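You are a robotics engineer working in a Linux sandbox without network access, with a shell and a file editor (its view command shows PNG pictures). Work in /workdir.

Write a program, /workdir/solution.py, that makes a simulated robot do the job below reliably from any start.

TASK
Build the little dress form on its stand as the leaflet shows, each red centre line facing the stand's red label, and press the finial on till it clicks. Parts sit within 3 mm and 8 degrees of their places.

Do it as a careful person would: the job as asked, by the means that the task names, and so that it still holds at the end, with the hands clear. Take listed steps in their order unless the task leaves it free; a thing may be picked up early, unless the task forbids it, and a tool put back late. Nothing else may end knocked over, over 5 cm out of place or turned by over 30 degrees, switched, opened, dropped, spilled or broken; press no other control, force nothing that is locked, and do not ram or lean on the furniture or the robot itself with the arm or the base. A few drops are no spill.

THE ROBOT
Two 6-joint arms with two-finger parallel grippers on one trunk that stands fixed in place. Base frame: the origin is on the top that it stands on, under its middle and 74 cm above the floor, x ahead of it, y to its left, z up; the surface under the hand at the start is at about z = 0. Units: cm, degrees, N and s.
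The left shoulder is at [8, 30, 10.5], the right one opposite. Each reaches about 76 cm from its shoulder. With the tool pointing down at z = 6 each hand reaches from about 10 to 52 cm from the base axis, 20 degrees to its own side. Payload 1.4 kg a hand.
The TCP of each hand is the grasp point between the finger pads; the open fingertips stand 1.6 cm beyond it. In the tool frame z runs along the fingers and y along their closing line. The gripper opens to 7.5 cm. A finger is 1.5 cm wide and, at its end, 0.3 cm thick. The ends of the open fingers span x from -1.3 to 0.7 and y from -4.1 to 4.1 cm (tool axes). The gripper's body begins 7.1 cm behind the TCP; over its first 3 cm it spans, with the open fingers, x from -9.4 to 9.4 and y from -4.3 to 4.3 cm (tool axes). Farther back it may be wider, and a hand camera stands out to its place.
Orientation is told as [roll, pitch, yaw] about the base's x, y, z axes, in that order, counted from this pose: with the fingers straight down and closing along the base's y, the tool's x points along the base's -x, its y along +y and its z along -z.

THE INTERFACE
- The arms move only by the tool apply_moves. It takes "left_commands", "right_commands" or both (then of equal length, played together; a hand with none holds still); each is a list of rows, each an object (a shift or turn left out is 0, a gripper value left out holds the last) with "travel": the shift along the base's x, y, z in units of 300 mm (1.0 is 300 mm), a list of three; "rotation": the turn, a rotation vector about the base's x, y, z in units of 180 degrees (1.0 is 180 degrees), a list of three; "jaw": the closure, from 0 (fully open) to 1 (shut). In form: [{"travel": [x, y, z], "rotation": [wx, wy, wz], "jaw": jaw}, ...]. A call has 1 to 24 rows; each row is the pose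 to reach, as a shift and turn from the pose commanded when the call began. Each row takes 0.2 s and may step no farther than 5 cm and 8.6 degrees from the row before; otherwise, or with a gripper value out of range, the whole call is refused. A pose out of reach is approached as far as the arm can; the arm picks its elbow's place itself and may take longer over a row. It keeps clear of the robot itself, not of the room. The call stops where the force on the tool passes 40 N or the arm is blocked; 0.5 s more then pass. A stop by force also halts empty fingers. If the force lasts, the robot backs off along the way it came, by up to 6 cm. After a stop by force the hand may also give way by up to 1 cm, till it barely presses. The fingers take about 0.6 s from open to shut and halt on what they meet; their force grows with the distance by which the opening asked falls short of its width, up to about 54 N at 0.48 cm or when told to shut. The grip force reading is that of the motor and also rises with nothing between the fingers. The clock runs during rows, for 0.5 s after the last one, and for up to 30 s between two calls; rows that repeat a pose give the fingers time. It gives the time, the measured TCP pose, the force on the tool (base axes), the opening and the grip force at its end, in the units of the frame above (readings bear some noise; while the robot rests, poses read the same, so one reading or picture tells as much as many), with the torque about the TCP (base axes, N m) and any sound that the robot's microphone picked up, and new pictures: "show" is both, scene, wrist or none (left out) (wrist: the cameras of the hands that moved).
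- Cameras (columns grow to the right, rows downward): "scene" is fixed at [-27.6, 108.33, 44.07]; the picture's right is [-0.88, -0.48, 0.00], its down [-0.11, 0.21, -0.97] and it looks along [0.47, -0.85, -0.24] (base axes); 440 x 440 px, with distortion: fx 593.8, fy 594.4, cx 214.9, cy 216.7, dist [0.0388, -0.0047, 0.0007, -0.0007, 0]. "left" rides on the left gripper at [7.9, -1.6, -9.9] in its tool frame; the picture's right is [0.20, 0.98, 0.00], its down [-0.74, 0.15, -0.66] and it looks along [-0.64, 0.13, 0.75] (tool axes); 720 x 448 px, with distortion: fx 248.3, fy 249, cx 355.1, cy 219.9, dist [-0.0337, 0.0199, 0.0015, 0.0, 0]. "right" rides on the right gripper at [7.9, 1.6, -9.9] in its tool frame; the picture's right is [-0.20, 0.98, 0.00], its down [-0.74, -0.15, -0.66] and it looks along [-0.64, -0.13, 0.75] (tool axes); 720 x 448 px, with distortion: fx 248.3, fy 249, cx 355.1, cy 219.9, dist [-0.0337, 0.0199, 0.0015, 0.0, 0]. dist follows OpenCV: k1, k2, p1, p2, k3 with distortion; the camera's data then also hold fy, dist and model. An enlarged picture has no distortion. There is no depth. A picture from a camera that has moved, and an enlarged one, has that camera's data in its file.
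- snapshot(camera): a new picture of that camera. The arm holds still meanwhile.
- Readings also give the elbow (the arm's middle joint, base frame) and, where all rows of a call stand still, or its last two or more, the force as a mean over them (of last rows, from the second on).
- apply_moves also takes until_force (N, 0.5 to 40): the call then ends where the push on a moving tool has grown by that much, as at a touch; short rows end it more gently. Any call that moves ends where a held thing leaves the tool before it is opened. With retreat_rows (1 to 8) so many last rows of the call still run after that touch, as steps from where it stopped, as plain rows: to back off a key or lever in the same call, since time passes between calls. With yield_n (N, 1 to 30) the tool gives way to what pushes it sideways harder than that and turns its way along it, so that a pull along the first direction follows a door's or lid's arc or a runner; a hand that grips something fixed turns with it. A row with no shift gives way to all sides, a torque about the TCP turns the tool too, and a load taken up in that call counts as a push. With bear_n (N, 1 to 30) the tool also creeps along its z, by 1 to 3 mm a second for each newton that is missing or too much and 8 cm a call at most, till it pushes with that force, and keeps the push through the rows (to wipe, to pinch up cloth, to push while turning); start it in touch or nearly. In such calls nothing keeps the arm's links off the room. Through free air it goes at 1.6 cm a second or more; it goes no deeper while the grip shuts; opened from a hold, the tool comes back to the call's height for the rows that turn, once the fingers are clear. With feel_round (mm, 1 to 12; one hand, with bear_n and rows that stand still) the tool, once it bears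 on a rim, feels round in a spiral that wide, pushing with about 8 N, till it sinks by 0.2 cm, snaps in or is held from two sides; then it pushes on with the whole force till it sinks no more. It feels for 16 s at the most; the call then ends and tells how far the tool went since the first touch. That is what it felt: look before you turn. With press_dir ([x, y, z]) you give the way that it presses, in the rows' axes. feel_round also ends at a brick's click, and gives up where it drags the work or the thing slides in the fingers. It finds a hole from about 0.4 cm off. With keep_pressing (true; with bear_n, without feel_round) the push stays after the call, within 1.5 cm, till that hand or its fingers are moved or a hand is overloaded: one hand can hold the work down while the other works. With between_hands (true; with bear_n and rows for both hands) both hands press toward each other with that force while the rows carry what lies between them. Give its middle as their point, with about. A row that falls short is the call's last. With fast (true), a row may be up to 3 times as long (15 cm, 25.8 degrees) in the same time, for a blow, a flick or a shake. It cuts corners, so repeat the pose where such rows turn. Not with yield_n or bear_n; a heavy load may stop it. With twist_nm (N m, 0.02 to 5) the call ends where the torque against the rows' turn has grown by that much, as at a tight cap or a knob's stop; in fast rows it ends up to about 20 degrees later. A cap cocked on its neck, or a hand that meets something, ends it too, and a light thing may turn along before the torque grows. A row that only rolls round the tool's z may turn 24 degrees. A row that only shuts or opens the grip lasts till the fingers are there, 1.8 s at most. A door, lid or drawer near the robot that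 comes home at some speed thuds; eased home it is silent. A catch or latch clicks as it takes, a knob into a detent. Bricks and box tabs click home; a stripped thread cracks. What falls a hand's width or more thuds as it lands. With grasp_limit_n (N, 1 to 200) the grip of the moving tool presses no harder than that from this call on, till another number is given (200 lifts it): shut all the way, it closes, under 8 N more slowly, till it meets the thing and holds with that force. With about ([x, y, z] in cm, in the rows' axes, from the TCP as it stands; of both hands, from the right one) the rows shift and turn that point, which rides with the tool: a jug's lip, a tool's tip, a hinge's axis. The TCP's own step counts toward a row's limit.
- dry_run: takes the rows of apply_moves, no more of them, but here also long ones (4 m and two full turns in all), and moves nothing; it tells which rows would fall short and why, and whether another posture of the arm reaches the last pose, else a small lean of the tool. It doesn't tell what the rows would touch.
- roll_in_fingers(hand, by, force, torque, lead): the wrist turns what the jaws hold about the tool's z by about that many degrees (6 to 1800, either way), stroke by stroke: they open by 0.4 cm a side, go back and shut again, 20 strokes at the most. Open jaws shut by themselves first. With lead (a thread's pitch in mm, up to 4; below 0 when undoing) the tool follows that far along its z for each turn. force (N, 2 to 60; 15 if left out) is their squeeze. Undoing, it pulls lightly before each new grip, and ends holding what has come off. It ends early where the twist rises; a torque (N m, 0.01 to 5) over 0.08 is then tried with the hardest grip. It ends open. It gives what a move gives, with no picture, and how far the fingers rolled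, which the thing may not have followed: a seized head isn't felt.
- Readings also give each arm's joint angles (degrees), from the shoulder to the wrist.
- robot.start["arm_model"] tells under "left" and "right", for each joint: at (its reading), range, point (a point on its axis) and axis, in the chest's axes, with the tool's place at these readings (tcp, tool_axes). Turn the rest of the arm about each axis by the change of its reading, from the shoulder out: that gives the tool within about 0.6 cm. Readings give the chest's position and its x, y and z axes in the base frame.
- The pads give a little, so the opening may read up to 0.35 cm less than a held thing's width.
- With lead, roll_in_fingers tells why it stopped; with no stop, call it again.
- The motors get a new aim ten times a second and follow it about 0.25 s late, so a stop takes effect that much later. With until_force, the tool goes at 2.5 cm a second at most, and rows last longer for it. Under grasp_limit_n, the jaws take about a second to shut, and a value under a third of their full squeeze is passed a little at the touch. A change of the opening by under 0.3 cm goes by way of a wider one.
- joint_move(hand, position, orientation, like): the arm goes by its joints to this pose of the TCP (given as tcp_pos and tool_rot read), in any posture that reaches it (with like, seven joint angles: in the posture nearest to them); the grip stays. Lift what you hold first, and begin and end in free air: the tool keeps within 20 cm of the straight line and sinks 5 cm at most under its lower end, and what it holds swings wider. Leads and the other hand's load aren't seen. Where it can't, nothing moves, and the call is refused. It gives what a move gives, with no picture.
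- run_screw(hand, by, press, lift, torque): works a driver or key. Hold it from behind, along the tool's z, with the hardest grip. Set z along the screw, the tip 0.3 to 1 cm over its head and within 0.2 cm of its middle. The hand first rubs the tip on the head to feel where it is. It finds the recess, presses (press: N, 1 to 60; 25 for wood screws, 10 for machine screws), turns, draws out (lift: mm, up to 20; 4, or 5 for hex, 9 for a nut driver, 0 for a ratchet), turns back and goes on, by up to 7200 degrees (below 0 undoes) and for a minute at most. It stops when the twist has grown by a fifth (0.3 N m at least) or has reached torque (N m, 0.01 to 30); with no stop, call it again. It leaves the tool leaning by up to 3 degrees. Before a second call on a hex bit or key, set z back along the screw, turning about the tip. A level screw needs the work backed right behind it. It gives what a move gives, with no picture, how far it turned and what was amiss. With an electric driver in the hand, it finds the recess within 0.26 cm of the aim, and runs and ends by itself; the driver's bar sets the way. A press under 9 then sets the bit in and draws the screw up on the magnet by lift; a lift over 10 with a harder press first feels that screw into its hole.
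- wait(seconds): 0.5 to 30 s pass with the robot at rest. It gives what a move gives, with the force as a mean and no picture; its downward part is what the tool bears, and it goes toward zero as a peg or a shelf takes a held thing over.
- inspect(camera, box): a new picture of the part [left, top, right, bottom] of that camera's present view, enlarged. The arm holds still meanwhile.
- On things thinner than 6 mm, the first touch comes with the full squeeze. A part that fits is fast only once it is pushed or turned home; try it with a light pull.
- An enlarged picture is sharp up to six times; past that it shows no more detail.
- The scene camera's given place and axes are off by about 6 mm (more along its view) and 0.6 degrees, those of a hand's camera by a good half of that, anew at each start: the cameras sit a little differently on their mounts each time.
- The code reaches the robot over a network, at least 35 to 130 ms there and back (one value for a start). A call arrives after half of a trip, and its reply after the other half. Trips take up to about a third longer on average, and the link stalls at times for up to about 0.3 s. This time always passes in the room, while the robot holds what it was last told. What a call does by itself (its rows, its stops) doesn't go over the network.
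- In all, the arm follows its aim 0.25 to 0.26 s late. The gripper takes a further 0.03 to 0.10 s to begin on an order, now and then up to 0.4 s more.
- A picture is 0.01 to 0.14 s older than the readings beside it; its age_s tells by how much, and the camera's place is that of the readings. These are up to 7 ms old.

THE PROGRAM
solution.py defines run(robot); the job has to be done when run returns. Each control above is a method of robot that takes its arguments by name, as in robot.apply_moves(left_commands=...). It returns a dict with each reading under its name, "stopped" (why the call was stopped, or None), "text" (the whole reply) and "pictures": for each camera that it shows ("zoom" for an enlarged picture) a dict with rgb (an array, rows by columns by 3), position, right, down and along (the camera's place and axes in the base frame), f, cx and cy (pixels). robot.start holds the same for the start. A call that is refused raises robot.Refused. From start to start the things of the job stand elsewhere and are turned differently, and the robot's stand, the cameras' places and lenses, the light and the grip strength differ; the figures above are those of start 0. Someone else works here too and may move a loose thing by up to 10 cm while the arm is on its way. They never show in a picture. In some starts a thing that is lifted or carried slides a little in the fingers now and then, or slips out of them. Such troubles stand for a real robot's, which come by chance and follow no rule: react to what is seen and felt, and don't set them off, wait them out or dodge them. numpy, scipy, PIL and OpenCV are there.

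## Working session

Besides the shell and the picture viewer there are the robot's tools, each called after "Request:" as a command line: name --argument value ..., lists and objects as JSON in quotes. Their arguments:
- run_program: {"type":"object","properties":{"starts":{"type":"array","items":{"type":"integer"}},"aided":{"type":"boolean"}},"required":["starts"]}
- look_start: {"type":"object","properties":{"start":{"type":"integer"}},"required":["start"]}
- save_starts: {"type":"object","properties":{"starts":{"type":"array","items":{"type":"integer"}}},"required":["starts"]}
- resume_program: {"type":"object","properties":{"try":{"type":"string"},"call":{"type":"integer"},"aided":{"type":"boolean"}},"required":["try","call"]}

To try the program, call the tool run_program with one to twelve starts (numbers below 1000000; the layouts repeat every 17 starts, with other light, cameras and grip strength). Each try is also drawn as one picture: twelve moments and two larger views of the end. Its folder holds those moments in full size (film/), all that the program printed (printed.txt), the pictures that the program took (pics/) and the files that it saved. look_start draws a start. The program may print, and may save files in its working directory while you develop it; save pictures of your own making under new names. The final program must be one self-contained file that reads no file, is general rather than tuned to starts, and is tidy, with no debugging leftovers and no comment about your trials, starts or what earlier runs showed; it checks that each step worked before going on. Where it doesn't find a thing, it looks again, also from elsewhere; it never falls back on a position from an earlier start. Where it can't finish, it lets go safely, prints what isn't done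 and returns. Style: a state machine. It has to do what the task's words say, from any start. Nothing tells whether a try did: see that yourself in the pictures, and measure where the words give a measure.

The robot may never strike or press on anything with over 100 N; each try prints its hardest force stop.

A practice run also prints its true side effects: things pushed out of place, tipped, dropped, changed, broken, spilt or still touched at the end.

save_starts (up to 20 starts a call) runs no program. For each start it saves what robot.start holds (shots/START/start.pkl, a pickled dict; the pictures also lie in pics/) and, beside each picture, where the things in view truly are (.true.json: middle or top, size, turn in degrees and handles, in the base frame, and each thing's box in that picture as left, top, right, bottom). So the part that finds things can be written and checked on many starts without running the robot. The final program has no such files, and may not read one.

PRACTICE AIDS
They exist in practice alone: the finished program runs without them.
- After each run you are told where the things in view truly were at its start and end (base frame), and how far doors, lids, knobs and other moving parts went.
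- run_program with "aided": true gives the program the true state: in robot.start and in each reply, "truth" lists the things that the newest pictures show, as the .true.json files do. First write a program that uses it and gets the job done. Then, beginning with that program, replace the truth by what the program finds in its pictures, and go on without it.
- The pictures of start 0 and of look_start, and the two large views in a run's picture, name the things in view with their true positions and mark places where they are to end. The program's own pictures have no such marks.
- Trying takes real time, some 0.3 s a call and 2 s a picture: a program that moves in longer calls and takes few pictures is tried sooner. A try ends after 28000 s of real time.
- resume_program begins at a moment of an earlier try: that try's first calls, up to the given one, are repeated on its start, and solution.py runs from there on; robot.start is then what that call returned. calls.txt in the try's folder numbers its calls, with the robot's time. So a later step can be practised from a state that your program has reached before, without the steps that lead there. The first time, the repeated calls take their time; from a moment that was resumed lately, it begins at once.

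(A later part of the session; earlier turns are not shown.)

```bash
cd /workdir && wc -l src/*.py && cat src/a_geom.py src/b_view.py src/c_shape.py
```

```text
   235 src/a_geom.py
   204 src/b_view.py
   212 src/c_shape.py
    85 src/d_parts.py
   171 src/e_fit.py
   198 src/f_room.py
   252 src/g_rig.py
   264 src/h_plan.py
    86 src/i_scout.py
   214 src/j_find.py
   179 src/k_eyes.py
   465 src/l_job.py
  2565 total
"""Builds the little dress form on its stand.

Lengths are in cm and angles in degrees unless a name says otherwise; a pose is a 4 x 4 matrix.
The readings of the arms are some degrees off, so every hand camera is located on the grid of the
project board, the arms are calibrated from that, and parts are measured by fitting their outlines.
"""
import collections
import copy
import enum
import functools
import itertools

import cv2
import numpy as np
from scipy import ndimage
from scipy.sparse.csgraph import dijkstra
from scipy.spatial import ConvexHull
from scipy.spatial.distance import cdist
from scipy.spatial.transform import Rotation

# ---------------------------------------------------------------- poses

EX, EY, EZ = np.eye(3)
HANDS = ('left', 'right')
SIDE = {'left': 1, 'right': -1}
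OTHER = {'left': 'right', 'right': 'left'}
FINGERS_DOWN = np.diag([-1.0, 1.0, -1.0])


def spin(w):
    """Rotation matrix of a rotation vector in radians."""
    return cv2.Rodrigues(np.asarray(w, float))[0]


def spin_vector(R):
    return Rotation.from_matrix(R).as_rotvec()


def rx(a):
    return spin(np.radians(a) * EX)


def ry(a):
    return spin(np.radians(a) * EY)


def rz(a):
    return spin(np.radians(a) * EZ)


def pose(p=(0, 0, 0), R=None):
    T = np.eye(4)
    T[:3, 3] = p
    if R is not None:
        T[:3, :3] = R
    return T


def inverse(T):
    return pose(-T[:3, :3].T @ T[:3, 3], T[:3, :3].T)


def carry(T, points):
    return np.asarray(points, float) @ T[:3, :3].T + T[:3, 3]


def shifted(T, d):
    return pose(T[:3, 3] + d, T[:3, :3])


def lifted(T, height):
    raised = T.copy()
    raised[..., 2, 3] += height
    return raised


def nudged(T, d):
    """The pose turned about its own origin by d[:3] (radians) and shifted by d[3:], in base axes."""
    return pose(T[:3, 3] + d[3:], spin(d[:3]) @ T[:3, :3])


def difference(A, B):
    """The nudge that takes pose B to pose A."""
    return np.r_[spin_vector(A[:3, :3] @ B[:3, :3].T), A[:3, 3] - B[:3, 3]]


def apart(A, B):
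    """Distance and angle between two poses."""
    d = difference(A, B)
    return np.linalg.norm(d[3:]), np.degrees(np.linalg.norm(d[:3]))


def unit(v):
    return v / np.maximum(np.linalg.norm(v, axis=-1, keepdims=True), 1e-12)


def wrap(a):
    return (a + 180) % 360 - 180


def yaw_of(T):
    return np.degrees(np.arctan2(T[1, 0] - T[0, 1], T[0, 0] + T[1, 1]))


def lean_of(T):
    return np.degrees(np.arccos(np.clip(T[2, 2], -1, 1)))


def aim(heading, tilt):
    """Tool axes: closing line level, fingers swung from straight down towards the heading."""
    return rz(heading) @ ry(-tilt) @ FINGERS_DOWN


def turn_between(a, b):
    axis = np.cross(a, b)
    return spin(unit(axis) * np.arctan2(np.linalg.norm(axis), a @ b))


# ---------------------------------------------------------------- the arms' kinematics

JOINT_LOW = np.array([-148.0, -88, 2, -88, 2, -118])
JOINT_HIGH = np.array([173.0, 118, 175, 88, 178, 118])
UPPER_ARM, FOREARM, FOREARM_KINK, WRIST, HAND, HAND_OFFSET = 26.4, 25.22, 13.76, 7.54, 16.48, 4.4
TURRET = np.array([6.0, 30.0, 10.5])


def forward(hand, q):
    """The tool's pose, and the places of shoulder, elbow, wrist, knuckle and wrist motor."""
    side = SIDE[hand]
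    R = rz(-side * q[0])
    fore, tip = np.radians([q[1] + q[2] - FOREARM_KINK, q[1]])
    shoulder = TURRET * [1, side, 1] + 2 * R[:, 0]
    elbow = shoulder + UPPER_ARM * R @ [np.sin(tip), 0, np.cos(tip)]
    wrist = elbow + FOREARM * R @ [np.sin(fore), 0, np.cos(fore)]
    R = R @ ry(q[1] + q[2] + q[3] - 180)
    knuckle = wrist - WRIST * R[:, 2]
    joints = np.array([shoulder, elbow, wrist, knuckle, knuckle + 5 * R[:, 0]])
    R = R @ rx(side * (q[4] - 90)) @ rz(side * q[5])
    return pose(knuckle - R @ [HAND_OFFSET, 0, HAND], R @ FINGERS_DOWN), joints


def joints_for(hand, T, stretch=0.96):
    """Joint angles for one tool pose or a stack of them; NaN where the arm is too short."""
    side = SIDE[hand]
    W = T[..., :3, 3] - HAND_OFFSET * T[..., :3, 0] - HAND * T[..., :3, 2] - TURRET * [1, side, 1]
    turn = np.arctan2(W[..., 1], W[..., 0])
    c, s = np.cos(turn)[..., None], np.sin(turn)[..., None]
    M = T[..., :3, :3] * np.diag(FINGERS_DOWN)
    out, across, up = c * M[..., 0, :] + s * M[..., 1, :], c * M[..., 1, :] - s * M[..., 0, :], M[..., 2, :]
    pitch = np.arctan2(out[..., 2], up[..., 2])
    r = np.hypot(W[..., 0], W[..., 1]) - 2 + WRIST * np.sin(pitch)
    z = W[..., 2] + WRIST * np.cos(pitch)
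    cosine = (r * r + z * z - UPPER_ARM ** 2 - FOREARM ** 2) / (2 * UPPER_ARM * FOREARM)
    bend = np.arccos(np.where(np.abs(cosine) < stretch, np.clip(cosine, -1, 1), np.nan))
    lift = np.arctan2(r, z) - np.arctan2(FOREARM * np.sin(bend), UPPER_ARM + FOREARM * np.cos(bend))
    q = np.stack([-side * turn, lift, bend, pitch - lift - bend, -side * np.arcsin(np.clip(across[..., 2], -1, 1)),
                  side * np.arctan2(across[..., 0], across[..., 1])], -1)
    return np.degrees(q) + [0, 0, FOREARM_KINK, 180 - FOREARM_KINK, 90, 0]


def joint_room(q):
    """Degrees left to the nearest joint stop."""
    return np.nan_to_num(np.minimum(q - JOINT_LOW, JOINT_HIGH - q).min(-1), nan=-99.0)


class ArmModel:
    """Maps motor readings to the true poses of camera and fingers; learns from located pictures."""
    SPREAD = np.r_[[2.5] * 6, [0.4] * 4, [2.0, 2.0, 0.5], [1.0, 1.0, 2.0], [0.35] * 3, [0.8, 0.8, 1.5]]
    REST = np.array([0.0, 10, 80, 65])
    NOISE = np.r_[np.radians([0.1] * 3), [0.045] * 3]

    def __init__(self, hand, mount):
        self.hand = hand
        self.mount = mount
        self.eye = mount
        self.foot = TURRET * [1, SIDE[hand], 0]
        self.errors = np.zeros(len(self.SPREAD))
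        self.covariance = np.diag(self.SPREAD ** 2)
        self.sightings = []

    def camera(self, q, errors=None):
        e = self.errors if errors is None else errors
        bent = q + e[:6]
        bent[1:5] += e[6:10] * np.radians(q[1:5] - np.r_[self.REST[1:], 90])
        T = forward(self.hand, bent)[0] @ pose(e[16:19], spin(np.radians(e[19:22]))) @ self.mount
        return pose(self.foot + e[10:13], spin(np.radians(e[13:16]))) @ shifted(T, -self.foot)

    def tool(self, q):
        return self.camera(q) @ inverse(self.eye)

    def joints(self, T):
        """Motor angles that truly bring the fingers to T."""
        read = T
        for _ in range(3):
            q = joints_for(self.hand, read)
            if np.isnan(q).any():
                return q
            read = read @ inverse(self.tool(q)) @ T
        return joints_for(self.hand, read)

    def slopes(self, q):
        T = self.camera(q)
        return np.array([difference(self.camera(q, self.errors + step), T)
                         for step in np.eye(len(self.errors)) * 1e-3]).T / 1e-3

    def doubt(self, q):
        """Covariance of the predicted camera pose."""
        J = self.slopes(q)
        return J @ self.covariance @ J.T + np.diag(self.NOISE ** 2)

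    def learn(self, q, T, covariance):
        weight = np.linalg.inv(covariance + np.diag(self.NOISE ** 2))
        self.sightings.append([q, T, weight, self.slopes(q)])
        early = len(self.sightings) < 8
        for _ in range(2 if early else 1):
            H = np.diag(self.SPREAD ** -2.0)
            g = -H @ self.errors
            for sighting in self.sightings:
                if early:
                    sighting[3] = self.slopes(sighting[0])
                at, seen, W, J = sighting
                r = difference(seen, self.camera(at))
                W = W if early else W / max(1, r @ W @ r / 15)
                H += J.T @ W @ J
                g += J.T @ W @ r
            self.covariance = np.linalg.inv(H)
            self.errors = self.errors + self.covariance @ g

    def rebase(self, T):
        """Takes what was learnt over into a frame that differs a little by T."""
        self.errors[10:13] = carry(T, self.foot + self.errors[10:13]) - self.foot
        self.errors[15] += yaw_of(T)
        for sighting in self.sightings:
            sighting[1] = T @ sighting[1]


# ---------------------------------------------------------------- pictures and the board's grid

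BOARD_TOP = 0.6
BOARD_HALF = np.array([19.0, 34.0])
GRID = 2.0


class Lens:
    """One picture with its projection and its camera's colour cast."""

    def __init__(self, picture, cast=0.0):
        self.rgb, self.cast = picture['rgb'], cast
        self.f = np.array([picture['f'], picture.get('fy', picture['f'])])
        self.centre = np.array([picture['cx'], picture['cy']])
        self.distortion = picture.get('dist')
        self.size = np.array(self.rgb.shape[1::-1])
        self.blurred = {}

    def pixels(self, C):
        xy = C[..., :2] / np.maximum(C[..., 2:], 1e-3)
        if self.distortion is not None:
            k1, k2, p1, p2, k3 = self.distortion
            x, y = xy[..., 0], xy[..., 1]
            r2 = np.minimum(x * x + y * y, 3.5)
            g = 1 + r2 * (k1 + r2 * (k2 + r2 * k3))
            xy = xy * g[..., None] + np.stack([2 * p1 * x * y + p2 * (r2 + 2 * np.minimum(x * x, 4)),
                                               p1 * (r2 + 2 * np.minimum(y * y, 4)) + 2 * p2 * x * y], -1)
        return xy * self.f + self.centre

    def rays(self, uv):
        C = np.c_[(uv - self.centre) / self.f, np.ones(len(uv))]
        if self.distortion is not None:
            for _ in range(7):
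                C[:, :2] += 0.85 * (uv - self.pixels(C)) / self.f
        return C

    def shows(self, uv, border=2):
        return ((uv >= border) & (uv <= self.size - 1 - border)).all(-1)

    def tones(self, sigma):
        """The smoothed logarithm of the true colours."""
        if sigma not in self.blurred:
            if len(self.blurred) > 2:
                self.blurred.clear()
            self.blurred[sigma] = np.log(cv2.GaussianBlur(self.rgb.astype('f4'), (0, 0), sigma) + 12) - self.cast
        return self.blurred[sigma]


def stated_pose(picture):
    u, _, v = np.linalg.svd(np.c_[picture['right'], picture['down'], picture['along']])
    return pose(picture['position'], u @ v)


def sample(image, uv):
    flat = uv.reshape(-1, 1, 2).astype('f4')
    pieces = [cv2.remap(image, flat[i:i + 30000], None, cv2.INTER_LINEAR, borderMode=cv2.BORDER_REPLICATE)
              for i in range(0, len(flat), 30000)]
    return np.concatenate(pieces or [np.zeros(0)]).reshape(uv.shape[:-1] + image.shape[2:])


def blue_in(lens):
    """Where the picture is as blue as the board, as ones and zeros."""
    tones = lens.tones(1.0)
    return (tones[..., 2] - tones[..., 0] > 0.18).astype('u1')


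def crest_points(lens, strength, angle, where):
    """Rays through the crest of a response, and normals of the planes that hold its lines."""
    y, x = np.nonzero(where)
    uv = np.c_[x, y].astype(float)
    n = np.c_[np.cos(angle[y, x]), np.sin(angle[y, x])]
    middle, before, after = strength[y, x], sample(strength, uv - n), sample(strength, uv + n)
    crest = (middle >= before) & (middle > after)
    offset = np.clip(0.5 * (before - after) / np.minimum(before + after - 2 * middle, -1e-9), -0.6, 0.6)
    uv, n = (uv + n * offset[:, None])[crest], n[crest]
    C = lens.rays(uv)
    return C, unit(np.cross(C, lens.rays(uv + n[:, ::-1] * [-1, 1])))


def board_marks(lens):
    """Points on the grid's lines and on the border of the blue."""
    blue = cv2.erode(blue_in(lens), np.ones((7, 7), 'u1'))
    inside = blue > 0
    if inside.sum() < 500:
        return None
    rgb = lens.rgb.astype('f4')
    grey = cv2.GaussianBlur(np.log(rgb[..., 0] + rgb[..., 1] + 10), (0, 0), 1.0)
    xx, yy, xy = (cv2.Sobel(grey, cv2.CV_32F, *order) / 4 for order in ((2, 0), (0, 2), (1, 1)))
    spread = np.hypot((xx - yy) / 2, xy)
    ridge = spread - (xx + yy) / 2
    weight = np.maximum(ridge, 0) * inside
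    a, b, m = (cv2.GaussianBlur(part * weight, (0, 0), 2.5) for part in ((yy - xx) / 2, -xy, spread))
    least = max(0.004, 3 * np.median(np.abs(xx + yy)[inside]))
    lines = crest_points(lens, ridge, np.arctan2(b, a) / 2, inside & (ridge > least) & (np.hypot(a, b) > 0.6 * m))
    red = cv2.GaussianBlur(rgb[..., 0], (0, 0), 0.9)
    gx, gy = cv2.Sobel(red, cv2.CV_32F, 1, 0) / 8, cv2.Sobel(red, cv2.CV_32F, 0, 1) / 8
    angle = np.arctan2(cv2.GaussianBlur(2 * gx * gy, (0, 0), 2), cv2.GaussianBlur(gx * gx - gy * gy, (0, 0), 2)) / 2
    steep = np.hypot(gx, gy)
    border = (cv2.dilate(blue, np.ones((11, 11), 'u1')) > 0) & ~inside & (steep > 5)
    return lines, crest_points(lens, steep, angle, border)


def ground_points(C, T, z=BOARD_TOP):
    D = C @ T[:3, :3].T
    return T[:3, 3] + D * ((z - T[2, 3]) / np.minimum(D[:, 2], -1e-3))[:, None]


class GridFit:
    """Locates a camera on the board's grid; poses here are in the board's own frame."""
    CORNER = GRID - BOARD_HALF

    def __init__(self, lens, marks, guess, slack):
        (C, N), self.border = marks
        keep = (np.abs(ground_points(C, guess)[:, :2]) < BOARD_HALF + slack).all(1)
        along = np.abs(N @ guess[:3, :3].T)[:, :2]
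        keep &= along.min(1) < 0.25
        self.C, self.axis = C[keep], along[keep].argmax(1)
        self.rows = np.arange(len(self.C))
        self.f = lens.f[0]
        self.guess = guess

    def misses(self, T):
        """Pixels from each mark to the nearest grid line, and their slopes."""
        corner = self.CORNER[self.axis]
        line = corner + GRID * np.round((ground_points(self.C, T)[self.rows, self.axis] - corner) / GRID)
        to_line = np.zeros((len(line), 3))
        to_line[self.rows, self.axis] = line - T[self.axis, 3]
        to_line[:, 2] = BOARD_TOP - T[2, 3]
        direction = np.eye(3)[1 - self.axis]
        M, D = np.cross(to_line, direction), self.C @ T[:3, :3].T
        scale = self.f / np.maximum(np.linalg.norm((M @ T[:3, :3])[:, :2], axis=1), 1e-6)
        return (M * D).sum(1) * scale, np.c_[np.cross(D, M), np.cross(D, direction)] * scale[:, None]

    def refine(self, T, widths=(2.5, 2, 1.5, 1, 1, 0.7, 0.5, 0.5, 0.5)):
        for width in widths:
            e, J = self.misses(T)
            w = 1 / (1 + (e / width) ** 2) ** 2
            H = (J.T * w) @ J + np.diag([10, 10, 10, 0.1, 0.1, 0.1])
            T = nudged(T, -np.linalg.solve(H, (J.T * w) @ e))
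        return T, np.linalg.inv(H), np.mean(np.abs(e) < 0.6)

    def search(self, turn, rise, count=4):
        """Poses near the guess under which the marks fall into step with the grid."""
        thin = slice(None, None, max(1, len(self.C) // 500))
        C, axis = self.C[thin], self.axis[thin]
        heights = self.guess[2, 3] - BOARD_TOP + np.arange(-rise, rise + 0.01, 0.2)
        angles = np.radians(np.arange(-turn, turn + 0.01, 1.0))
        found = []
        for w in itertools.product(angles, repeat=3):
            if np.linalg.norm(w) > np.radians(turn) + 1e-6:
                continue
            R = spin(w) @ self.guess[:3, :3]
            D = C @ R.T
            slope = (D[np.arange(len(D)), axis] / np.maximum(-D[:, 2], 0.01)).astype('f4')
            phase = (2 * np.pi / GRID * heights).astype('f4')[:, None] * slope
            groups = np.c_[axis == 0, axis == 1].astype('f4')
            sums = np.cos(phase) @ groups + 1j * (np.sin(phase) @ groups)
            best = np.abs(sums).sum(1).argmax()
            xy = self.CORNER - np.angle(sums[best]) * GRID / (2 * np.pi)
            found.append((np.abs(sums[best]).sum(), pose([*xy, heights[best] + BOARD_TOP], R)))
        return [T for _, T in sorted(found, key=lambda item: -item[0])[:count]]

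    def pick_square(self, T, doubt):
        """Settles by how many squares the pose is off, from the board's border and the guess; None if unsure."""
        T = shifted(T, np.r_[GRID * np.round((self.guess[:2, 3] - T[:2, 3]) / GRID), 0])
        rays, normals = self.border
        edge, marks = ground_points(rays, T), ground_points(self.C, T)[np.abs(self.misses(T)[0]) < 0.6]
        steps = GRID * np.arange(-5, 6)
        for a in (0, 1):
            on_line = edge[np.abs(normals @ T[1 - a, :3]) < 0.06, a]
            votes = [(np.abs(np.abs(on_line + s) - BOARD_HALF[a]) < 0.7).sum()
                     - (np.abs(marks[:, a] + s) > BOARD_HALF[a] - GRID + 0.3).sum()
                     - 6 * (T[a, 3] + s - self.guess[a, 3]) ** 2 / doubt[3 + a, 3 + a] for s in steps]
            if max(votes) - sorted(votes)[-2] < 25:
                return None
            T[a, 3] += steps[np.argmax(votes)]
        return T


def locate_on_board(lens, guess, doubt, board):
    """The camera's true pose and its covariance, or None where the grid doesn't show well enough."""
    marks = board_marks(lens)
    if marks is None:
        return None
    axes = np.kron(np.eye(2), board[:3, :3])
    doubt = axes.T @ doubt @ axes
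    turn = np.degrees(np.sqrt(np.diag(doubt)[:3].max()))
    grid = GridFit(lens, marks, inverse(board) @ guess, 1 + 2 * turn)
    if len(grid.C) < 200 or min((grid.axis == 0).sum(), (grid.axis == 1).sum()) < 40:
        return None
    T, covariance, share = grid.refine(grid.guess)
    if share < 0.8:
        starts = grid.search(int(np.clip(np.ceil(2.5 * turn), 2, 10)), np.clip(2 * turn, 0.6, 2.4))
        T, covariance, share = max((grid.refine(start) for start in starts), key=lambda fit: fit[2])
    T = grid.pick_square(T, doubt) if share >= 0.8 else None
    if T is None:
        return None
    covariance = covariance * 0.6
    off = difference(T, grid.guess)
    if off @ np.linalg.solve(doubt + covariance, off) > 400:
        return None
    return board @ T, axes @ covariance @ axes.T


# ---------------------------------------------------------------- shapes

CLOTH, WOOD, METAL, DARK, RED, BLACK, SHINY = range(7)
STEP = 0.12


def along_line(a, b):
    n = max(1, int(round(np.linalg.norm(np.subtract(b, a)) / STEP)))
    return np.array(a, float) + np.outer((np.arange(n) + 0.5) / n, np.subtract(b, a))


class Creases:
    """Sharp edges: points, tangents and the normals of the two faces that meet there."""

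    def __init__(self, points, tangents, first, second, paint):
        self.points, self.paint = points, paint
        self.tangents, self.first, self.second = (np.broadcast_to(v, points.shape) for v in (tangents, first, second))

    def outline(self, eye):
        ray = unit(self.points - eye)
        a, b = -(self.first * ray).sum(1), -(self.second * ray).sum(1)
        seen = np.maximum(a, b) > 0.06
        N = unit(np.cross(self.tangents[seen], ray[seen]))
        N *= np.where((N * (self.first + self.second)[seen]).sum(1) < 0, -1, 1)[:, None]
        return self.points[seen], N, np.minimum(a, b)[seen] < 0.06


def joined(creases):
    return Creases(*(np.concatenate([getattr(c, name) for c in creases])
                     for name in ('points', 'tangents', 'first', 'second')), creases[0].paint)


class Block:
    """A convex solid."""

    def __init__(self, corners, paint, drawn=None):
        corners = np.array(corners, float)
        hull = ConvexHull(corners)
        self.planes = np.unique(hull.equations.round(5), axis=0)
        self.paint = paint
        creases, skin = [], [corners]
        for i, j in ((i, j) for i, near in enumerate(hull.neighbors) for j in near if i < j):
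            a, b = corners[np.intersect1d(hull.simplices[i], hull.simplices[j])]
            points = along_line(a, b)
            skin.append(points[1::3])
            if hull.equations[i, :3] @ hull.equations[j, :3] < 0.9:
                points = points[drawn(points)] if drawn else points
                creases.append(Creases(points, unit(b - a), hull.equations[i, :3], hull.equations[j, :3], paint))
        self.edges = [joined(creases)]
        self.skin = np.concatenate(skin)

    def hides(self, P, eye):
        height = P @ self.planes[:, :3].T + self.planes[:, 3] + 0.02
        rate = (eye - P) @ self.planes[:, :3].T
        t = -height / np.where(np.abs(rate) < 1e-9, 1e-9, rate)
        return np.where(rate < 0, t, 0).max(1).clip(0) < np.where(rate >= 0, t, 1).min(1).clip(None, 1)

    def gap(self, P):
        return (P @ self.planes[:, :3].T + self.planes[:, 3]).max(1)


def box(half_x, half_y, low, high, paint, x=0.0, y=0.0):
    return Block(list(itertools.product((x - half_x, x + half_x), (y - half_y, y + half_y), (low, high))), paint)


def opening(half_x, half_y, z, facing, paint, x=0.0):
    """The rim of a rectangular hole in a level face."""
    corners = np.array([[x - half_x, -half_y, z], [x + half_x, -half_y, z], [x + half_x, half_y, z], [x - half_x, half_y, z]])
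    return joined([Creases(along_line(a, b), unit(b - a), facing * EZ, facing * EZ, paint)
                   for a, b in zip(corners, np.roll(corners, -1, 0))])


def oval(a, front, back, angles, power=2.0):
    c, s = np.cos(angles), np.sin(angles)
    return np.sign(c) * np.abs(c) ** (2 / power) * a, np.abs(s) ** (2 / power) * np.where(s < 0, -front, back)


def ring(row, facing, paint, power=2.0, wall=True):
    """The edge of a level oval face or hole, given like a row of a loft."""
    z, a, front, back, x = row
    fine = np.c_[(*oval(a, front, back, np.linspace(0, 2 * np.pi, 721), power), np.zeros(721))] + [x, 0, z]
    length = np.r_[0, np.cumsum(np.linalg.norm(np.diff(fine, axis=0), axis=1))]
    marks = np.linspace(0, length[-1], max(16, int(length[-1] / STEP)), endpoint=False)
    points = np.stack([np.interp(marks, length, column) for column in fine.T], 1)
    tangents = unit(np.roll(points, -1, 0) - np.roll(points, 1, 0))
    return Creases(points, tangents, facing * EZ, np.cross(tangents, EZ) if wall else facing * EZ, paint)


def bore(radius, z, facing, paint):
    return ring((z, radius, radius, radius, 0), facing, paint, wall=False)


class Loft:
    """A solid through level ovals: rows of height, half width, depth to the front and to the back, and shift in x."""

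    def __init__(self, rows, paint, power=2.0, rims=(True, True)):
        rows = np.array([list(row) + [0] * (5 - len(row)) for row in rows], float)
        self.rows, self.paint, self.power = rows, paint, power
        length = np.r_[0, np.cumsum(np.linalg.norm(np.diff(rows[:, :2], axis=0), axis=1))]
        count = max(4, int(length[-1] / STEP))
        z = np.interp((np.arange(count) + 0.5) / count * length[-1], length, rows[:, 0])
        self.mesh = self.girth(z[:, None], int(np.clip(rows[:, 1:4].max() * 24, 32, 96)))[:, :-1]
        self.normals = unit(np.cross(np.roll(self.mesh, -1, 1) - np.roll(self.mesh, 1, 1), np.gradient(self.mesh, axis=0)))
        self.offsets = (self.mesh * self.normals).sum(-1)
        ends = [ring(rows[0], -1, paint, power), ring(rows[-1], 1, paint, power)]
        self.edges = [self] + [end for end, drawn in zip(ends, rims) if drawn]
        self.skin = np.concatenate([self.mesh[2::4, ::4].reshape(-1, 3)] + [end.points[::3] for end in ends])
        self.low, self.high = self.skin.min(0) - 0.05, self.skin.max(0) + 0.05

    def level(self, z):
        return [np.interp(z, self.rows[:, 0], column) for column in self.rows.T[1:]]

    def girth(self, z, count=48):
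        a, front, back, x = self.level(z)
        u, v = oval(a, front, back, np.linspace(0, 2 * np.pi, count + 1), self.power)
        return np.stack([u + x, v, z + 0 * u], -1)

    def front_line(self):
        z = np.linspace(0.08, self.rows[-1, 0] - 0.08, 14)
        return np.c_[0 * z, 0.015 - self.level(z)[1], z]

    def outline(self, eye):
        facing = self.normals @ eye - self.offsets
        points, normals = [], []
        for axis in (0, 1):
            beyond = np.roll(facing, -1, axis)
            crossed = facing * beyond < 0
            if axis == 0:
                crossed[-1] = False
            t = (facing[crossed] / (facing - beyond)[crossed])[:, None]
            points.append(self.mesh[crossed] * (1 - t) + np.roll(self.mesh, -1, axis)[crossed] * t)
            normals.append(self.normals[crossed] * (1 - t) + np.roll(self.normals, -1, axis)[crossed] * t)
        points = np.concatenate(points)
        return points, unit(np.concatenate(normals)), np.ones(len(points), bool)

    def gap(self, P):
        z = P[..., 2]
        a, front, back, x = self.level(z)
        u, v, b = np.abs(P[..., 0] - x), np.abs(P[..., 1]), np.where(P[..., 1] < 0, front, back)
        level = ((u / a) ** self.power + (v / b) ** self.power) ** (1 / self.power) + 1e-6
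        aside = np.maximum(np.hypot(u, v) * (1 - 1 / level), (level - 1) * np.minimum(a, b))
        return np.maximum(aside, np.maximum(self.rows[0, 0] - z, z - self.rows[-1, 0]))

    def hides(self, P, eye):
        D = eye - P
        D = np.where(np.abs(D) < 1e-9, 1e-9, D)
        a, b = (self.low - P) / D, (self.high - P) / D
        enter, leave = np.minimum(a, b).max(1).clip(0), np.maximum(a, b).min(1).clip(None, 1)
        hidden = enter < leave
        t = enter[hidden, None] + (leave - enter)[hidden, None] * np.linspace(0.01, 0.99, 18) ** 1.4
        hidden[hidden] = (self.gap(P[hidden, None] + t[..., None] * D[hidden, None]) < -0.03).any(1)
        return hidden


class Wires:
    """Round rods along polylines, or with three half sizes for a radius, tapes."""

    def __init__(self, lines, radius, paint):
        pieces = [(a, b) for line in lines for a, b in zip(np.array(line, float), np.array(line, float)[1:])]
        points = [along_line(a, b)[::2] for a, b in pieces]
        self.tangents = np.concatenate([np.tile(unit(b - a), (len(p), 1)) for (a, b), p in zip(pieces, points)])
        self.points, self.radius, self.paint = np.concatenate(points), np.array(radius), paint

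    def outline(self, eye):
        N = unit(np.cross(self.tangents, self.points - eye))
        N, points = np.r_[N, -N], np.r_[self.points, self.points]
        return points + self.radius * (np.sign(N) if self.radius.ndim else N), N, np.ones(len(N), bool)


class CentreLine(Wires):
    """The red line down the front of a section, which stands out as a ridge."""
    CORNERS = 0.095 * np.array([EX, -EX, -EY])

    def __init__(self, body):
        super().__init__([body.front_line()], 0.0, RED)

    def outline(self, eye):
        points, normals, rim = super().outline(eye)
        return points + self.CORNERS[(normals @ self.CORNERS.T).argmax(1)], normals, rim


class Shape:
    """Solids that hide and collide, and further lines that only show."""

    def __init__(self, solids, lines=(), bulk=None):
        self.solids = list(solids)
        self.edges = [edge for solid in solids for edge in solid.edges] + list(lines)
        self.bulk = list(bulk or solids)
        self.skin = np.concatenate([solid.skin for solid in self.bulk])
        self.middle = (self.skin.min(0) + self.skin.max(0)) / 2
        self.radius = np.linalg.norm(self.skin - self.middle, axis=1).max()

    def hides(self, P, eye):
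        hidden = np.zeros(len(P), bool)
        ray = unit(P - eye)
        near = np.linalg.norm(np.cross(self.middle - eye, ray), axis=1) < self.radius
        for solid in self.solids if near.any() else ():
            hidden[near] |= solid.hides(P[near], eye)
        return hidden

    def outline(self, eye):
        """Visible edge points, their normals across the line of sight, paint, and whether the shape ends there."""
        parts = [(*edge.outline(eye), edge.paint) for edge in self.edges]
        P, N, rim = (np.concatenate([part[i] for part in parts]) for i in range(3))
        paint = np.concatenate([np.full(len(part[0]), part[3]) for part in parts])
        seen = ~self.hides(P, eye)
        return P[seen], N[seen], paint[seen], rim[seen]

    def gap(self, P):
        return np.min([solid.gap(P) for solid in self.bulk], 0)
```

```bash
cd /workdir && cat src/d_parts.py src/f_room.py
```

```text
# ---------------------------------------------------------------- the kit's parts
# A part's frame has its origin in the middle of its foot, x across its width and its front towards -y.

def turned(rows, paint, rims=(True, True)):
    return Loft([(z, r, r, r) for z, r in rows], paint, rims=rims)


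def section(rows, band, tenon, socket, solids=(), lines=()):
    """A cloth section with its red centre line, its black tape, the tenon on top and the socket below."""
    body = Loft(rows, CLOTH, 2.43)
    marks = [CentreLine(body), Wires([body.girth(band) * [1.005, 1.008, 1]], (0, 0, 0.085), BLACK),
             opening(*socket, 0, -1, CLOTH)]
    return Shape([body, box(*tenon, rows[-1][0], rows[-1][0] + 1.17, WOOD), *solids], marks + list(lines))


def neck_shape():
    body = Loft([(z, a, b, b) for z, a, b in
                 [(0, 1.65, 1.43), (0.29, 1.5, 1.4), (0.72, 1.42, 1.37), (1.45, 1.33, 1.33), (2.41, 1.31, 1.31)]], CLOTH)
    pin = turned([(2.41, 0.3), (3.71, 0.3), (3.87, 0.18)], METAL, (False, True))
    return Shape([body, pin], [CentreLine(body), opening(0.725, 0.475, 0, -1, CLOTH)])


def arm_shape():
    body = Loft([(z, a, b, b, x) for z, a, b, x in
                 [(0, 1.06, 1.15, 0.11), (2, 1.11, 1.22, 0.045), (3.5, 1.13, 1.275, 0), (5, 1.13, 1.335, -0.02),
                  (6, 1.13, 1.36, -0.05), (6.5, 1.03, 1.275, -0.17), (6.9, 0.81, 1.06, -0.33), (7.1, 0.54, 0.67, -0.5),
                  (7.2, 0.24, 0.25, -0.5)]], CLOTH, rims=(True, False))
    return Shape([body, box(0.465, 0.495, 5.84, 6.06, METAL, -1.365), box(0.13, 0.485, 4.63, 5.84, METAL, -1.7)])


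def cage_shape():
    around = np.linspace(0, 2 * np.pi, 17)
    low, high = (np.c_[4.1 * np.cos(around), 2.55 * np.sin(around), np.full(17, z)] for z in (0.23, 2.8))
    wires = [Wires([low, high], 0.14, SHINY), Wires([(low[i], high[i]) for i in range(0, 16, 2)], 0.11, METAL),
             Wires([([0, 0, 2.78], high[i]) for i in range(0, 16, 4)], 0.13, SHINY)]
    holes = [opening(0.525, 0.525, 2.95, 1, METAL), opening(0.525, 0.525, 2.26, -1, METAL)]
    return Shape([box(1.105, 1.105, 2.26, 2.95, METAL)], wires + holes,
                 bulk=[Loft([(0.05, 4.25, 2.7, 2.7), (2.95, 4.25, 2.7, 2.7)], METAL)])


SHAPES = {
    'stand': Shape([Loft([(0, 5.8, 4.62, 4.62), (0.73, 5.8, 4.65, 4.65), (1.3, 5.28, 4.08, 4.08)], DARK, 2.95, (True, False)),
                    box(0.985, 0.985, 1.3, 3.95, DARK)],
                   [opening(0.52, 0.52, 3.95, 1, DARK), box(2.26, 0.74, 1.31, 1.32, RED, 0, -3.21).edges[0]]),
    'holder': Shape([box(2, 2, 0, 2.17, WOOD)], [opening(0.6, 0.6, 2.17, 1, WOOD)]),
    'pole': Shape([box(0.473, 0.473, 0, 6.3, METAL), box(0.89, 0.89, 6.3, 6.78, METAL), box(0.473, 0.473, 6.78, 9.6, METAL)]),
    'cage': cage_shape(),
    'hip': section([(0, 4.31, 2.67, 2.75), (0.56, 4.43, 2.72, 2.88), (1.13, 4.49, 2.73, 2.98), (2.25, 4.49, 2.69, 3.04),
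                    (2.81, 4.48, 2.67, 3.06), (3.38, 4.43, 2.62, 3.03), (3.94, 4.3, 2.57, 2.88), (4.5, 4.13, 2.53, 2.71),
                    (5.06, 3.9, 2.47, 2.53), (5.63, 3.66, 2.39, 2.36)], 2.21, (1.18, 0.575), (0.525, 0.525)),
    'waist': section([(0, 3.66, 2.39, 2.36), (0.55, 3.46, 2.33, 2.23), (1.06, 3.26, 2.26, 2.11), (1.61, 3.17, 2.22, 2.06),
                      (2.16, 3.21, 2.26, 2.09), (2.67, 3.3, 2.33, 2.15), (3.22, 3.41, 2.42, 2.21)],
                     1.61, (1.18, 0.575), (1.225, 0.625)),
    'bust': section([(0, 3.41, 2.41, 2.21), (0.73, 3.59, 2.7, 2.3), (1.45, 3.78, 3.0, 2.38), (2.03, 3.88, 3.23, 2.45),
                     (2.61, 3.99, 3.36, 2.49), (3.19, 4.1, 3.31, 2.51), (3.77, 4.2, 3.03, 2.51), (4.35, 4.26, 2.77, 2.5),
                     (4.93, 4.31, 2.43, 2.39), (5.44, 4.34, 2.15, 2.27), (5.95, 4.02, 1.89, 2.05), (6.38, 3.36, 1.68, 1.81),
                     (6.82, 2.32, 1.5, 1.56), (7.25, 1.58, 1.38, 1.39)], 2.72, (0.67, 0.43), (1.225, 0.625),
                    [box(0.42, 0.793, 4.06, 5.205, METAL, x) for x in (-4.68, 4.68)],
                    [opening(0.192, 0.55, 5.205, 1, METAL, x) for x in (-4.67, 4.67)]),
    'arm': arm_shape(),
    'neck': neck_shape(),
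    'plate': Shape([turned([(0, 1.505), (0.8, 1.505)], METAL)], [bore(0.415, 0, -1, METAL), bore(0.415, 0.8, 1, METAL)]),
    'finial': Shape([turned([(0, 0.9), (0.8, 0.905), (1.1, 0.65), (1.52, 1.06), (1.68, 1.16), (2.42, 1.145), (2.62, 0.99),
                             (3.02, 0.25)], WOOD, (True, False))], [bore(0.41, 0, -1, WOOD)]),
}

# Height, back edge, and the inner and outer face of a finger, in the tool's frame.
FINGER = [(1.6, -0.55, 0.0, 0.27), (-0.7, -2.6, 0.06, 0.69), (-3.3, -5.0, 0.25, 1.69), (-5.2, -9.8, 0.3, 2.6), (-6.4, -9.8, 0.3, 2.6)]
FINGER_FRONT = 0.6


def finger_blocks(gap, levels, swell=0.0):
    def drawn(P):
        return (np.abs(P[:, 2:] - [level[0] for level in FINGER[1:]]) > 0.01).all(1)
    return [Block([(x, side * (gap / 2 + y), z + swell) for z, back, inner, outer in pair
                   for x in (back - swell, FINGER_FRONT + swell) for y in (inner - swell, outer + swell)], BLACK, drawn)
            for side in (-1, 1) for pair in zip(levels, levels[1:])]


@functools.lru_cache(maxsize=200)
def gripper_shape(hand, gap, swell=0.0, camera=True):
    body = [box(5.7, 5.4, -8.8, -6.2, BLACK, -4.2), box(4.2, 3.2, -12.5, -8.8, BLACK, -5.4), box(3.2, 3.2, -18, -12.5, BLACK, -4.4)]
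    stalk = [box(5.7, 1.5, -13, -8.5, BLACK, 4.4, -1.6 * SIDE[hand])] if camera else []
    return Shape(finger_blocks(gap, FINGER, swell) + body + stalk)

# ---------------------------------------------------------------- keeping clear of things

TRAVEL_MARGIN = 1.6
WORK_MARGIN = 0.4
OVER_PARTS = 8.8
LEVERS = np.array([60.0, 60, 50, 30, 25, 14])
MAST = np.array([[0, 0, 2.5, 5.6], [0, 0, 8.5, 4.4]] + [[-0.36 * h, 0, 11 + h, 2.4] for h in range(0, 60, 3)])


def link_balls(joints):
    """Spheres that cover an arm from its foot to the wrist."""
    shoulder, elbow, wrist, knuckle, motor = joints
    centres = [np.linspace(shoulder * [1, 1, 0.4], shoulder, 2), np.linspace(shoulder, elbow, 8)[1:],
               np.linspace(elbow, wrist, 8)[1:], [knuckle, motor]]
    return np.c_[np.concatenate(centres), [5.5] * 2 + [5.2] + [5] * 6 + [5] * 2 + [3.8] * 5 + [4.2] * 2]


def foot_gap(hand, P):
    """How far points are from the space that the robot keeps clear round an arm's foot plate and turret."""
    local = np.abs(P - TURRET * [1, SIDE[hand], 0])
    beyond = local - [2.7, 10.1, 4.2]
    plate = np.linalg.norm(beyond.clip(0), axis=1) + beyond.max(1).clip(None, 0) - 1
    return np.minimum(plate, np.maximum(np.hypot(local[:, 0], local[:, 1]) - 6.15, local[:, 2] - 8.9))


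class Posture:
    """An arm at some joint angles, with its load, as an obstacle."""

    def __init__(self, hand, q, gap, load=None):
        T, joints = forward(hand, q)
        self.balls = link_balls(joints)
        self.things = [Thing('gripper', gripper_shape(hand, round(gap, 1)), T)] + ([load.moved(T @ load.pose)] if load else [])


def cruising(hand, q, gap, load):
    """Joint angles that lift the hand and its load straight up over all loose parts, leaning it no more than needed."""
    T = forward(hand, q)[0]
    skin = gripper_shape(hand, round(gap, 1)).skin[::3]
    if load is not None:
        skin = np.r_[skin, carry(load.pose, load.shape.skin[::3])]
    for lean in range(0, 60, 5):
        leaning = pose(T[:3, 3], rz(-SIDE[hand] * q[0]) @ ry(-lean) @ rz(SIDE[hand] * q[0]) @ T[:3, :3])
        rise = OVER_PARTS + TRAVEL_MARGIN + 0.6 - carry(leaning, skin)[:, 2].min()
        if rise < 0.3 and lean == 0:
            break
        raised = joints_for(hand, shifted(leaning, rise * EZ))
        if joint_room(raised) > 5:
            return raised
    return q


def backing_off(q, room):
    """Steps out of a tight place, each in the direction that gains most room."""
    steps = np.degrees(np.diag(1.6 / LEVERS))
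    for _ in range(4):
        if room(q) > TRAVEL_MARGIN + 1:
            return
        slope = np.array([room(q + 0.3 * step) - room(q - 0.3 * step) for step in steps])
        q = np.clip(q + unit(slope) @ steps, JOINT_LOW + 3, JOINT_HIGH - 3)
        yield q


def drawn_in(q):
    """The arm drawn back towards its foot, by halves and in full."""
    back = np.r_[min(q[0], 55), -22, 96, 66, 90, q[5]]
    return [(q + back) / 2, back]


def way_is_free(a, b, margins, room):
    """Whether the straight way in joint space keeps the margin, or near its ends what room there is."""
    length = np.linalg.norm(np.radians(b - a) * LEVERS)
    done = 0.0
    while done < length:
        margin = min(TRAVEL_MARGIN, margins[0] + 0.1 * done, margins[1] + 0.1 * (length - done))
        spare = room(a + (b - a) * done / length) - margin
        if spare < 0:
            return False
        done += np.clip(spare, 0.8, 3.0)
    return True


class Room:
    """The board, the things on the table, how high those may be that aren't found yet, and where the arms stand."""

    def __init__(self):
        self.board = None
        self.things = []
        self.unseen = 11.0
        self.arms = {}
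        self.random = np.random.default_rng(1)

    def inside_board(self, P):
        """How far within the board's border the points lie."""
        return (BOARD_HALF - np.abs((P - self.board[:3, 3]) @ self.board[:3, :2])).min(-1)

    def floor(self, P):
        return np.where(self.inside_board(P) > -0.15, BOARD_TOP, 0.0)

    def leaflet_gap(self, P):
        """Distance to the slope of the leaflet that stands behind the board."""
        behind = (P - self.board[:3, 3]) @ self.board[:3, 0] - BOARD_HALF[0] - 1.0
        return np.maximum(0.9 * (0.45 * P[:, 2] - behind), P[:, 2] - 28)

    def table_cells(self, centre, radius, step):
        """A grid of places round the centre at which a part could stand."""
        steps = np.arange(-radius, radius + 0.01, step)
        cells = np.array(list(itertools.product(centre[0] + steps, centre[1] + steps, [0])))
        cells[:, 2] = self.floor(cells)
        feet = cdist(cells[:, :2], TURRET[:2] * [[0, 0], [1, 1], [1, -1]]).min(1)
        free = (feet > 6) & (cells[:, 0] > -2) & (np.abs(cells[:, 1]) < 60) & (self.leaflet_gap(cells) > 0.5)
        return cells[free & (np.linalg.norm(cells[:, :2] - centre[:2], axis=1) <= radius)]

    def clearance(self, hand, q, gap, load=None, above=0.0, ignore=(), other=None, enough=4.0):
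        """The least room around an arm at joint angles q and around its load, which are to stay above a height."""
        own = Posture(hand, q, gap, load)
        balls, movers = own.balls, own.things
        skins = [carry(mover.pose, mover.shape.skin[::3]) for mover in movers]
        gaps = [(skin[:, 2] - self.floor(skin)).min() + spare for skin, spare in zip(skins, (0.35, 0.5))]
        gaps += [(balls[2:, 2] - balls[2:, 3]).min() - 1, (balls[-2, :3] - balls[1, :3]) @ rz(-SIDE[hand] * q[0])[:, 0] - 2]
        skin = np.concatenate(skins)
        gaps += [skin[:, 2].min() - max(above, self.unseen) + 0.5, self.leaflet_gap(skin).min() - 0.3,
                 (self.leaflet_gap(balls[:, :3]) - balls[:, 3]).min() - 1]
        other = other or self.arms[OTHER[hand]]
        fixed = np.r_[MAST, other.balls + [0, 0, 0, 2]]
        near = np.r_[fixed, balls[1:7] - [0, 0, 0, 1.6]]
        gaps += [(cdist(skin, near[:, :3]) - near[:, 3]).min() - 0.4, foot_gap(hand, skins[0]).min() - 0.1,
                 (cdist(balls[2:, :3], fixed[:, :3]) - balls[2:, 3:] - fixed[:, 3]).min()]
        for thing in [*self.things, *other.things]:
            if min(gaps) < 0:
                break
            if thing in ignore:
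                continue
            middle, spare = thing.middle, 2.0 * (thing in other.things)
            close = np.linalg.norm(balls[:, :3] - middle, axis=1) - balls[:, 3] < thing.shape.radius + enough
            close[:2] = False
            near = [m for m in movers if np.linalg.norm(m.middle - middle) < m.shape.radius + thing.shape.radius + enough]
            if close.any() or near:
                points = carry(thing.pose, thing.shape.skin)
                gaps += [mover.gap(points).min() - spare for mover in near]
                gaps += [(cdist(points[::3], balls[close, :3]) - balls[close, 3]).min() - 0.5 - spare] if close.any() else []
        return min(gaps)

    def route(self, hand, start, goal, gap, load=None, effort=3):
        """Joint waypoints from start to goal, where possible higher than any loose part; None if there is no way."""
        if np.isnan(goal).any() or self.clearance(hand, goal, gap, load) < 0:
            return None
        stops = [start, cruising(hand, start, gap, load), cruising(hand, goal, gap, load), goal]
        if apart(forward(hand, start)[0], forward(hand, goal)[0])[0] > 5:
            ways = [self.search(hand, a, b, lambda q: self.clearance(hand, q, gap, load, above), load, min(effort, tries))
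                    for a, b, above, tries in zip(stops, stops[1:], (0, OVER_PARTS, 0), (0, 2, 0))]
            if all(ways):
                return [start] + [q for way in ways for q in way[1:]]
        return self.search(hand, start, goal, lambda q: self.clearance(hand, q, gap, load), load, effort)

    def search(self, hand, start, goal, room, load, effort):
        """A lazy roadmap search in joint space."""
        def lean(q):
            return 0 if load is None else lean_of(forward(hand, q)[0] @ load.pose)

        nodes, margins = [start, goal], [min(TRAVEL_MARGIN, room(q) - 0.25) for q in (start, goal)]
        if margins[1] < -0.25:
            return None
        most_lean = max(lean(start), lean(goal)) + 50
        known = {}
        for size in (0, 25, 60, 120)[:effort + 1]:
            if size == 25:
                ways_out = [q for end in (start, goal) for q in [*backing_off(end, room), *drawn_in(end)]]
                nodes += [q for q in ways_out if room(q) > 0.3 and lean(q) < most_lean]
                margins += [min(TRAVEL_MARGIN, room(q) - 0.25) for q in nodes[2:]]
            for _ in range(12 * size):
                if len(nodes) >= size:
                    break
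                q = start + (goal - start) * np.clip(self.random.uniform(-0.3, 1.3), 0, 1)
                scatter = self.random.normal(size=6) * [12, 12, 12, 10, 6, 6] + [0, -14, 0, 0, 0, 0]
                q = q + scatter * self.random.uniform(0.3, 1 + size / 80)
                q = np.clip(q, JOINT_LOW + 8, np.minimum(JOINT_HIGH - 8, [150, 90, 160, 90, 170, 110]))
                if q[2] > 40 and lean(q) < most_lean and room(q) > TRAVEL_MARGIN + 0.5:
                    nodes.append(q)
                    margins.append(TRAVEL_MARGIN)
            cost = cdist(*[np.array(nodes) * [1, 1, 1, 0.6, 0.5, 0.3]] * 2) + 6
            for _ in range(1 + 3 * size):
                for (i, j), free in known.items():
                    cost[i, j] = cost[j, i] = cost[i, j] * free
                before = dijkstra(cost, indices=1, return_predecessors=True)[1]
                if before[0] < 0:
                    break
                path = [0]
                while path[-1] != 1:
                    path.append(before[path[-1]])
                for i, j in zip(path, path[1:]):
                    if (i, j) not in known:
                        known[i, j] = way_is_free(nodes[i], nodes[j], (margins[i], margins[j]), room)
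                    if not known[i, j]:
                        break
                else:
                    return [nodes[i] for i in path]
        return None
```

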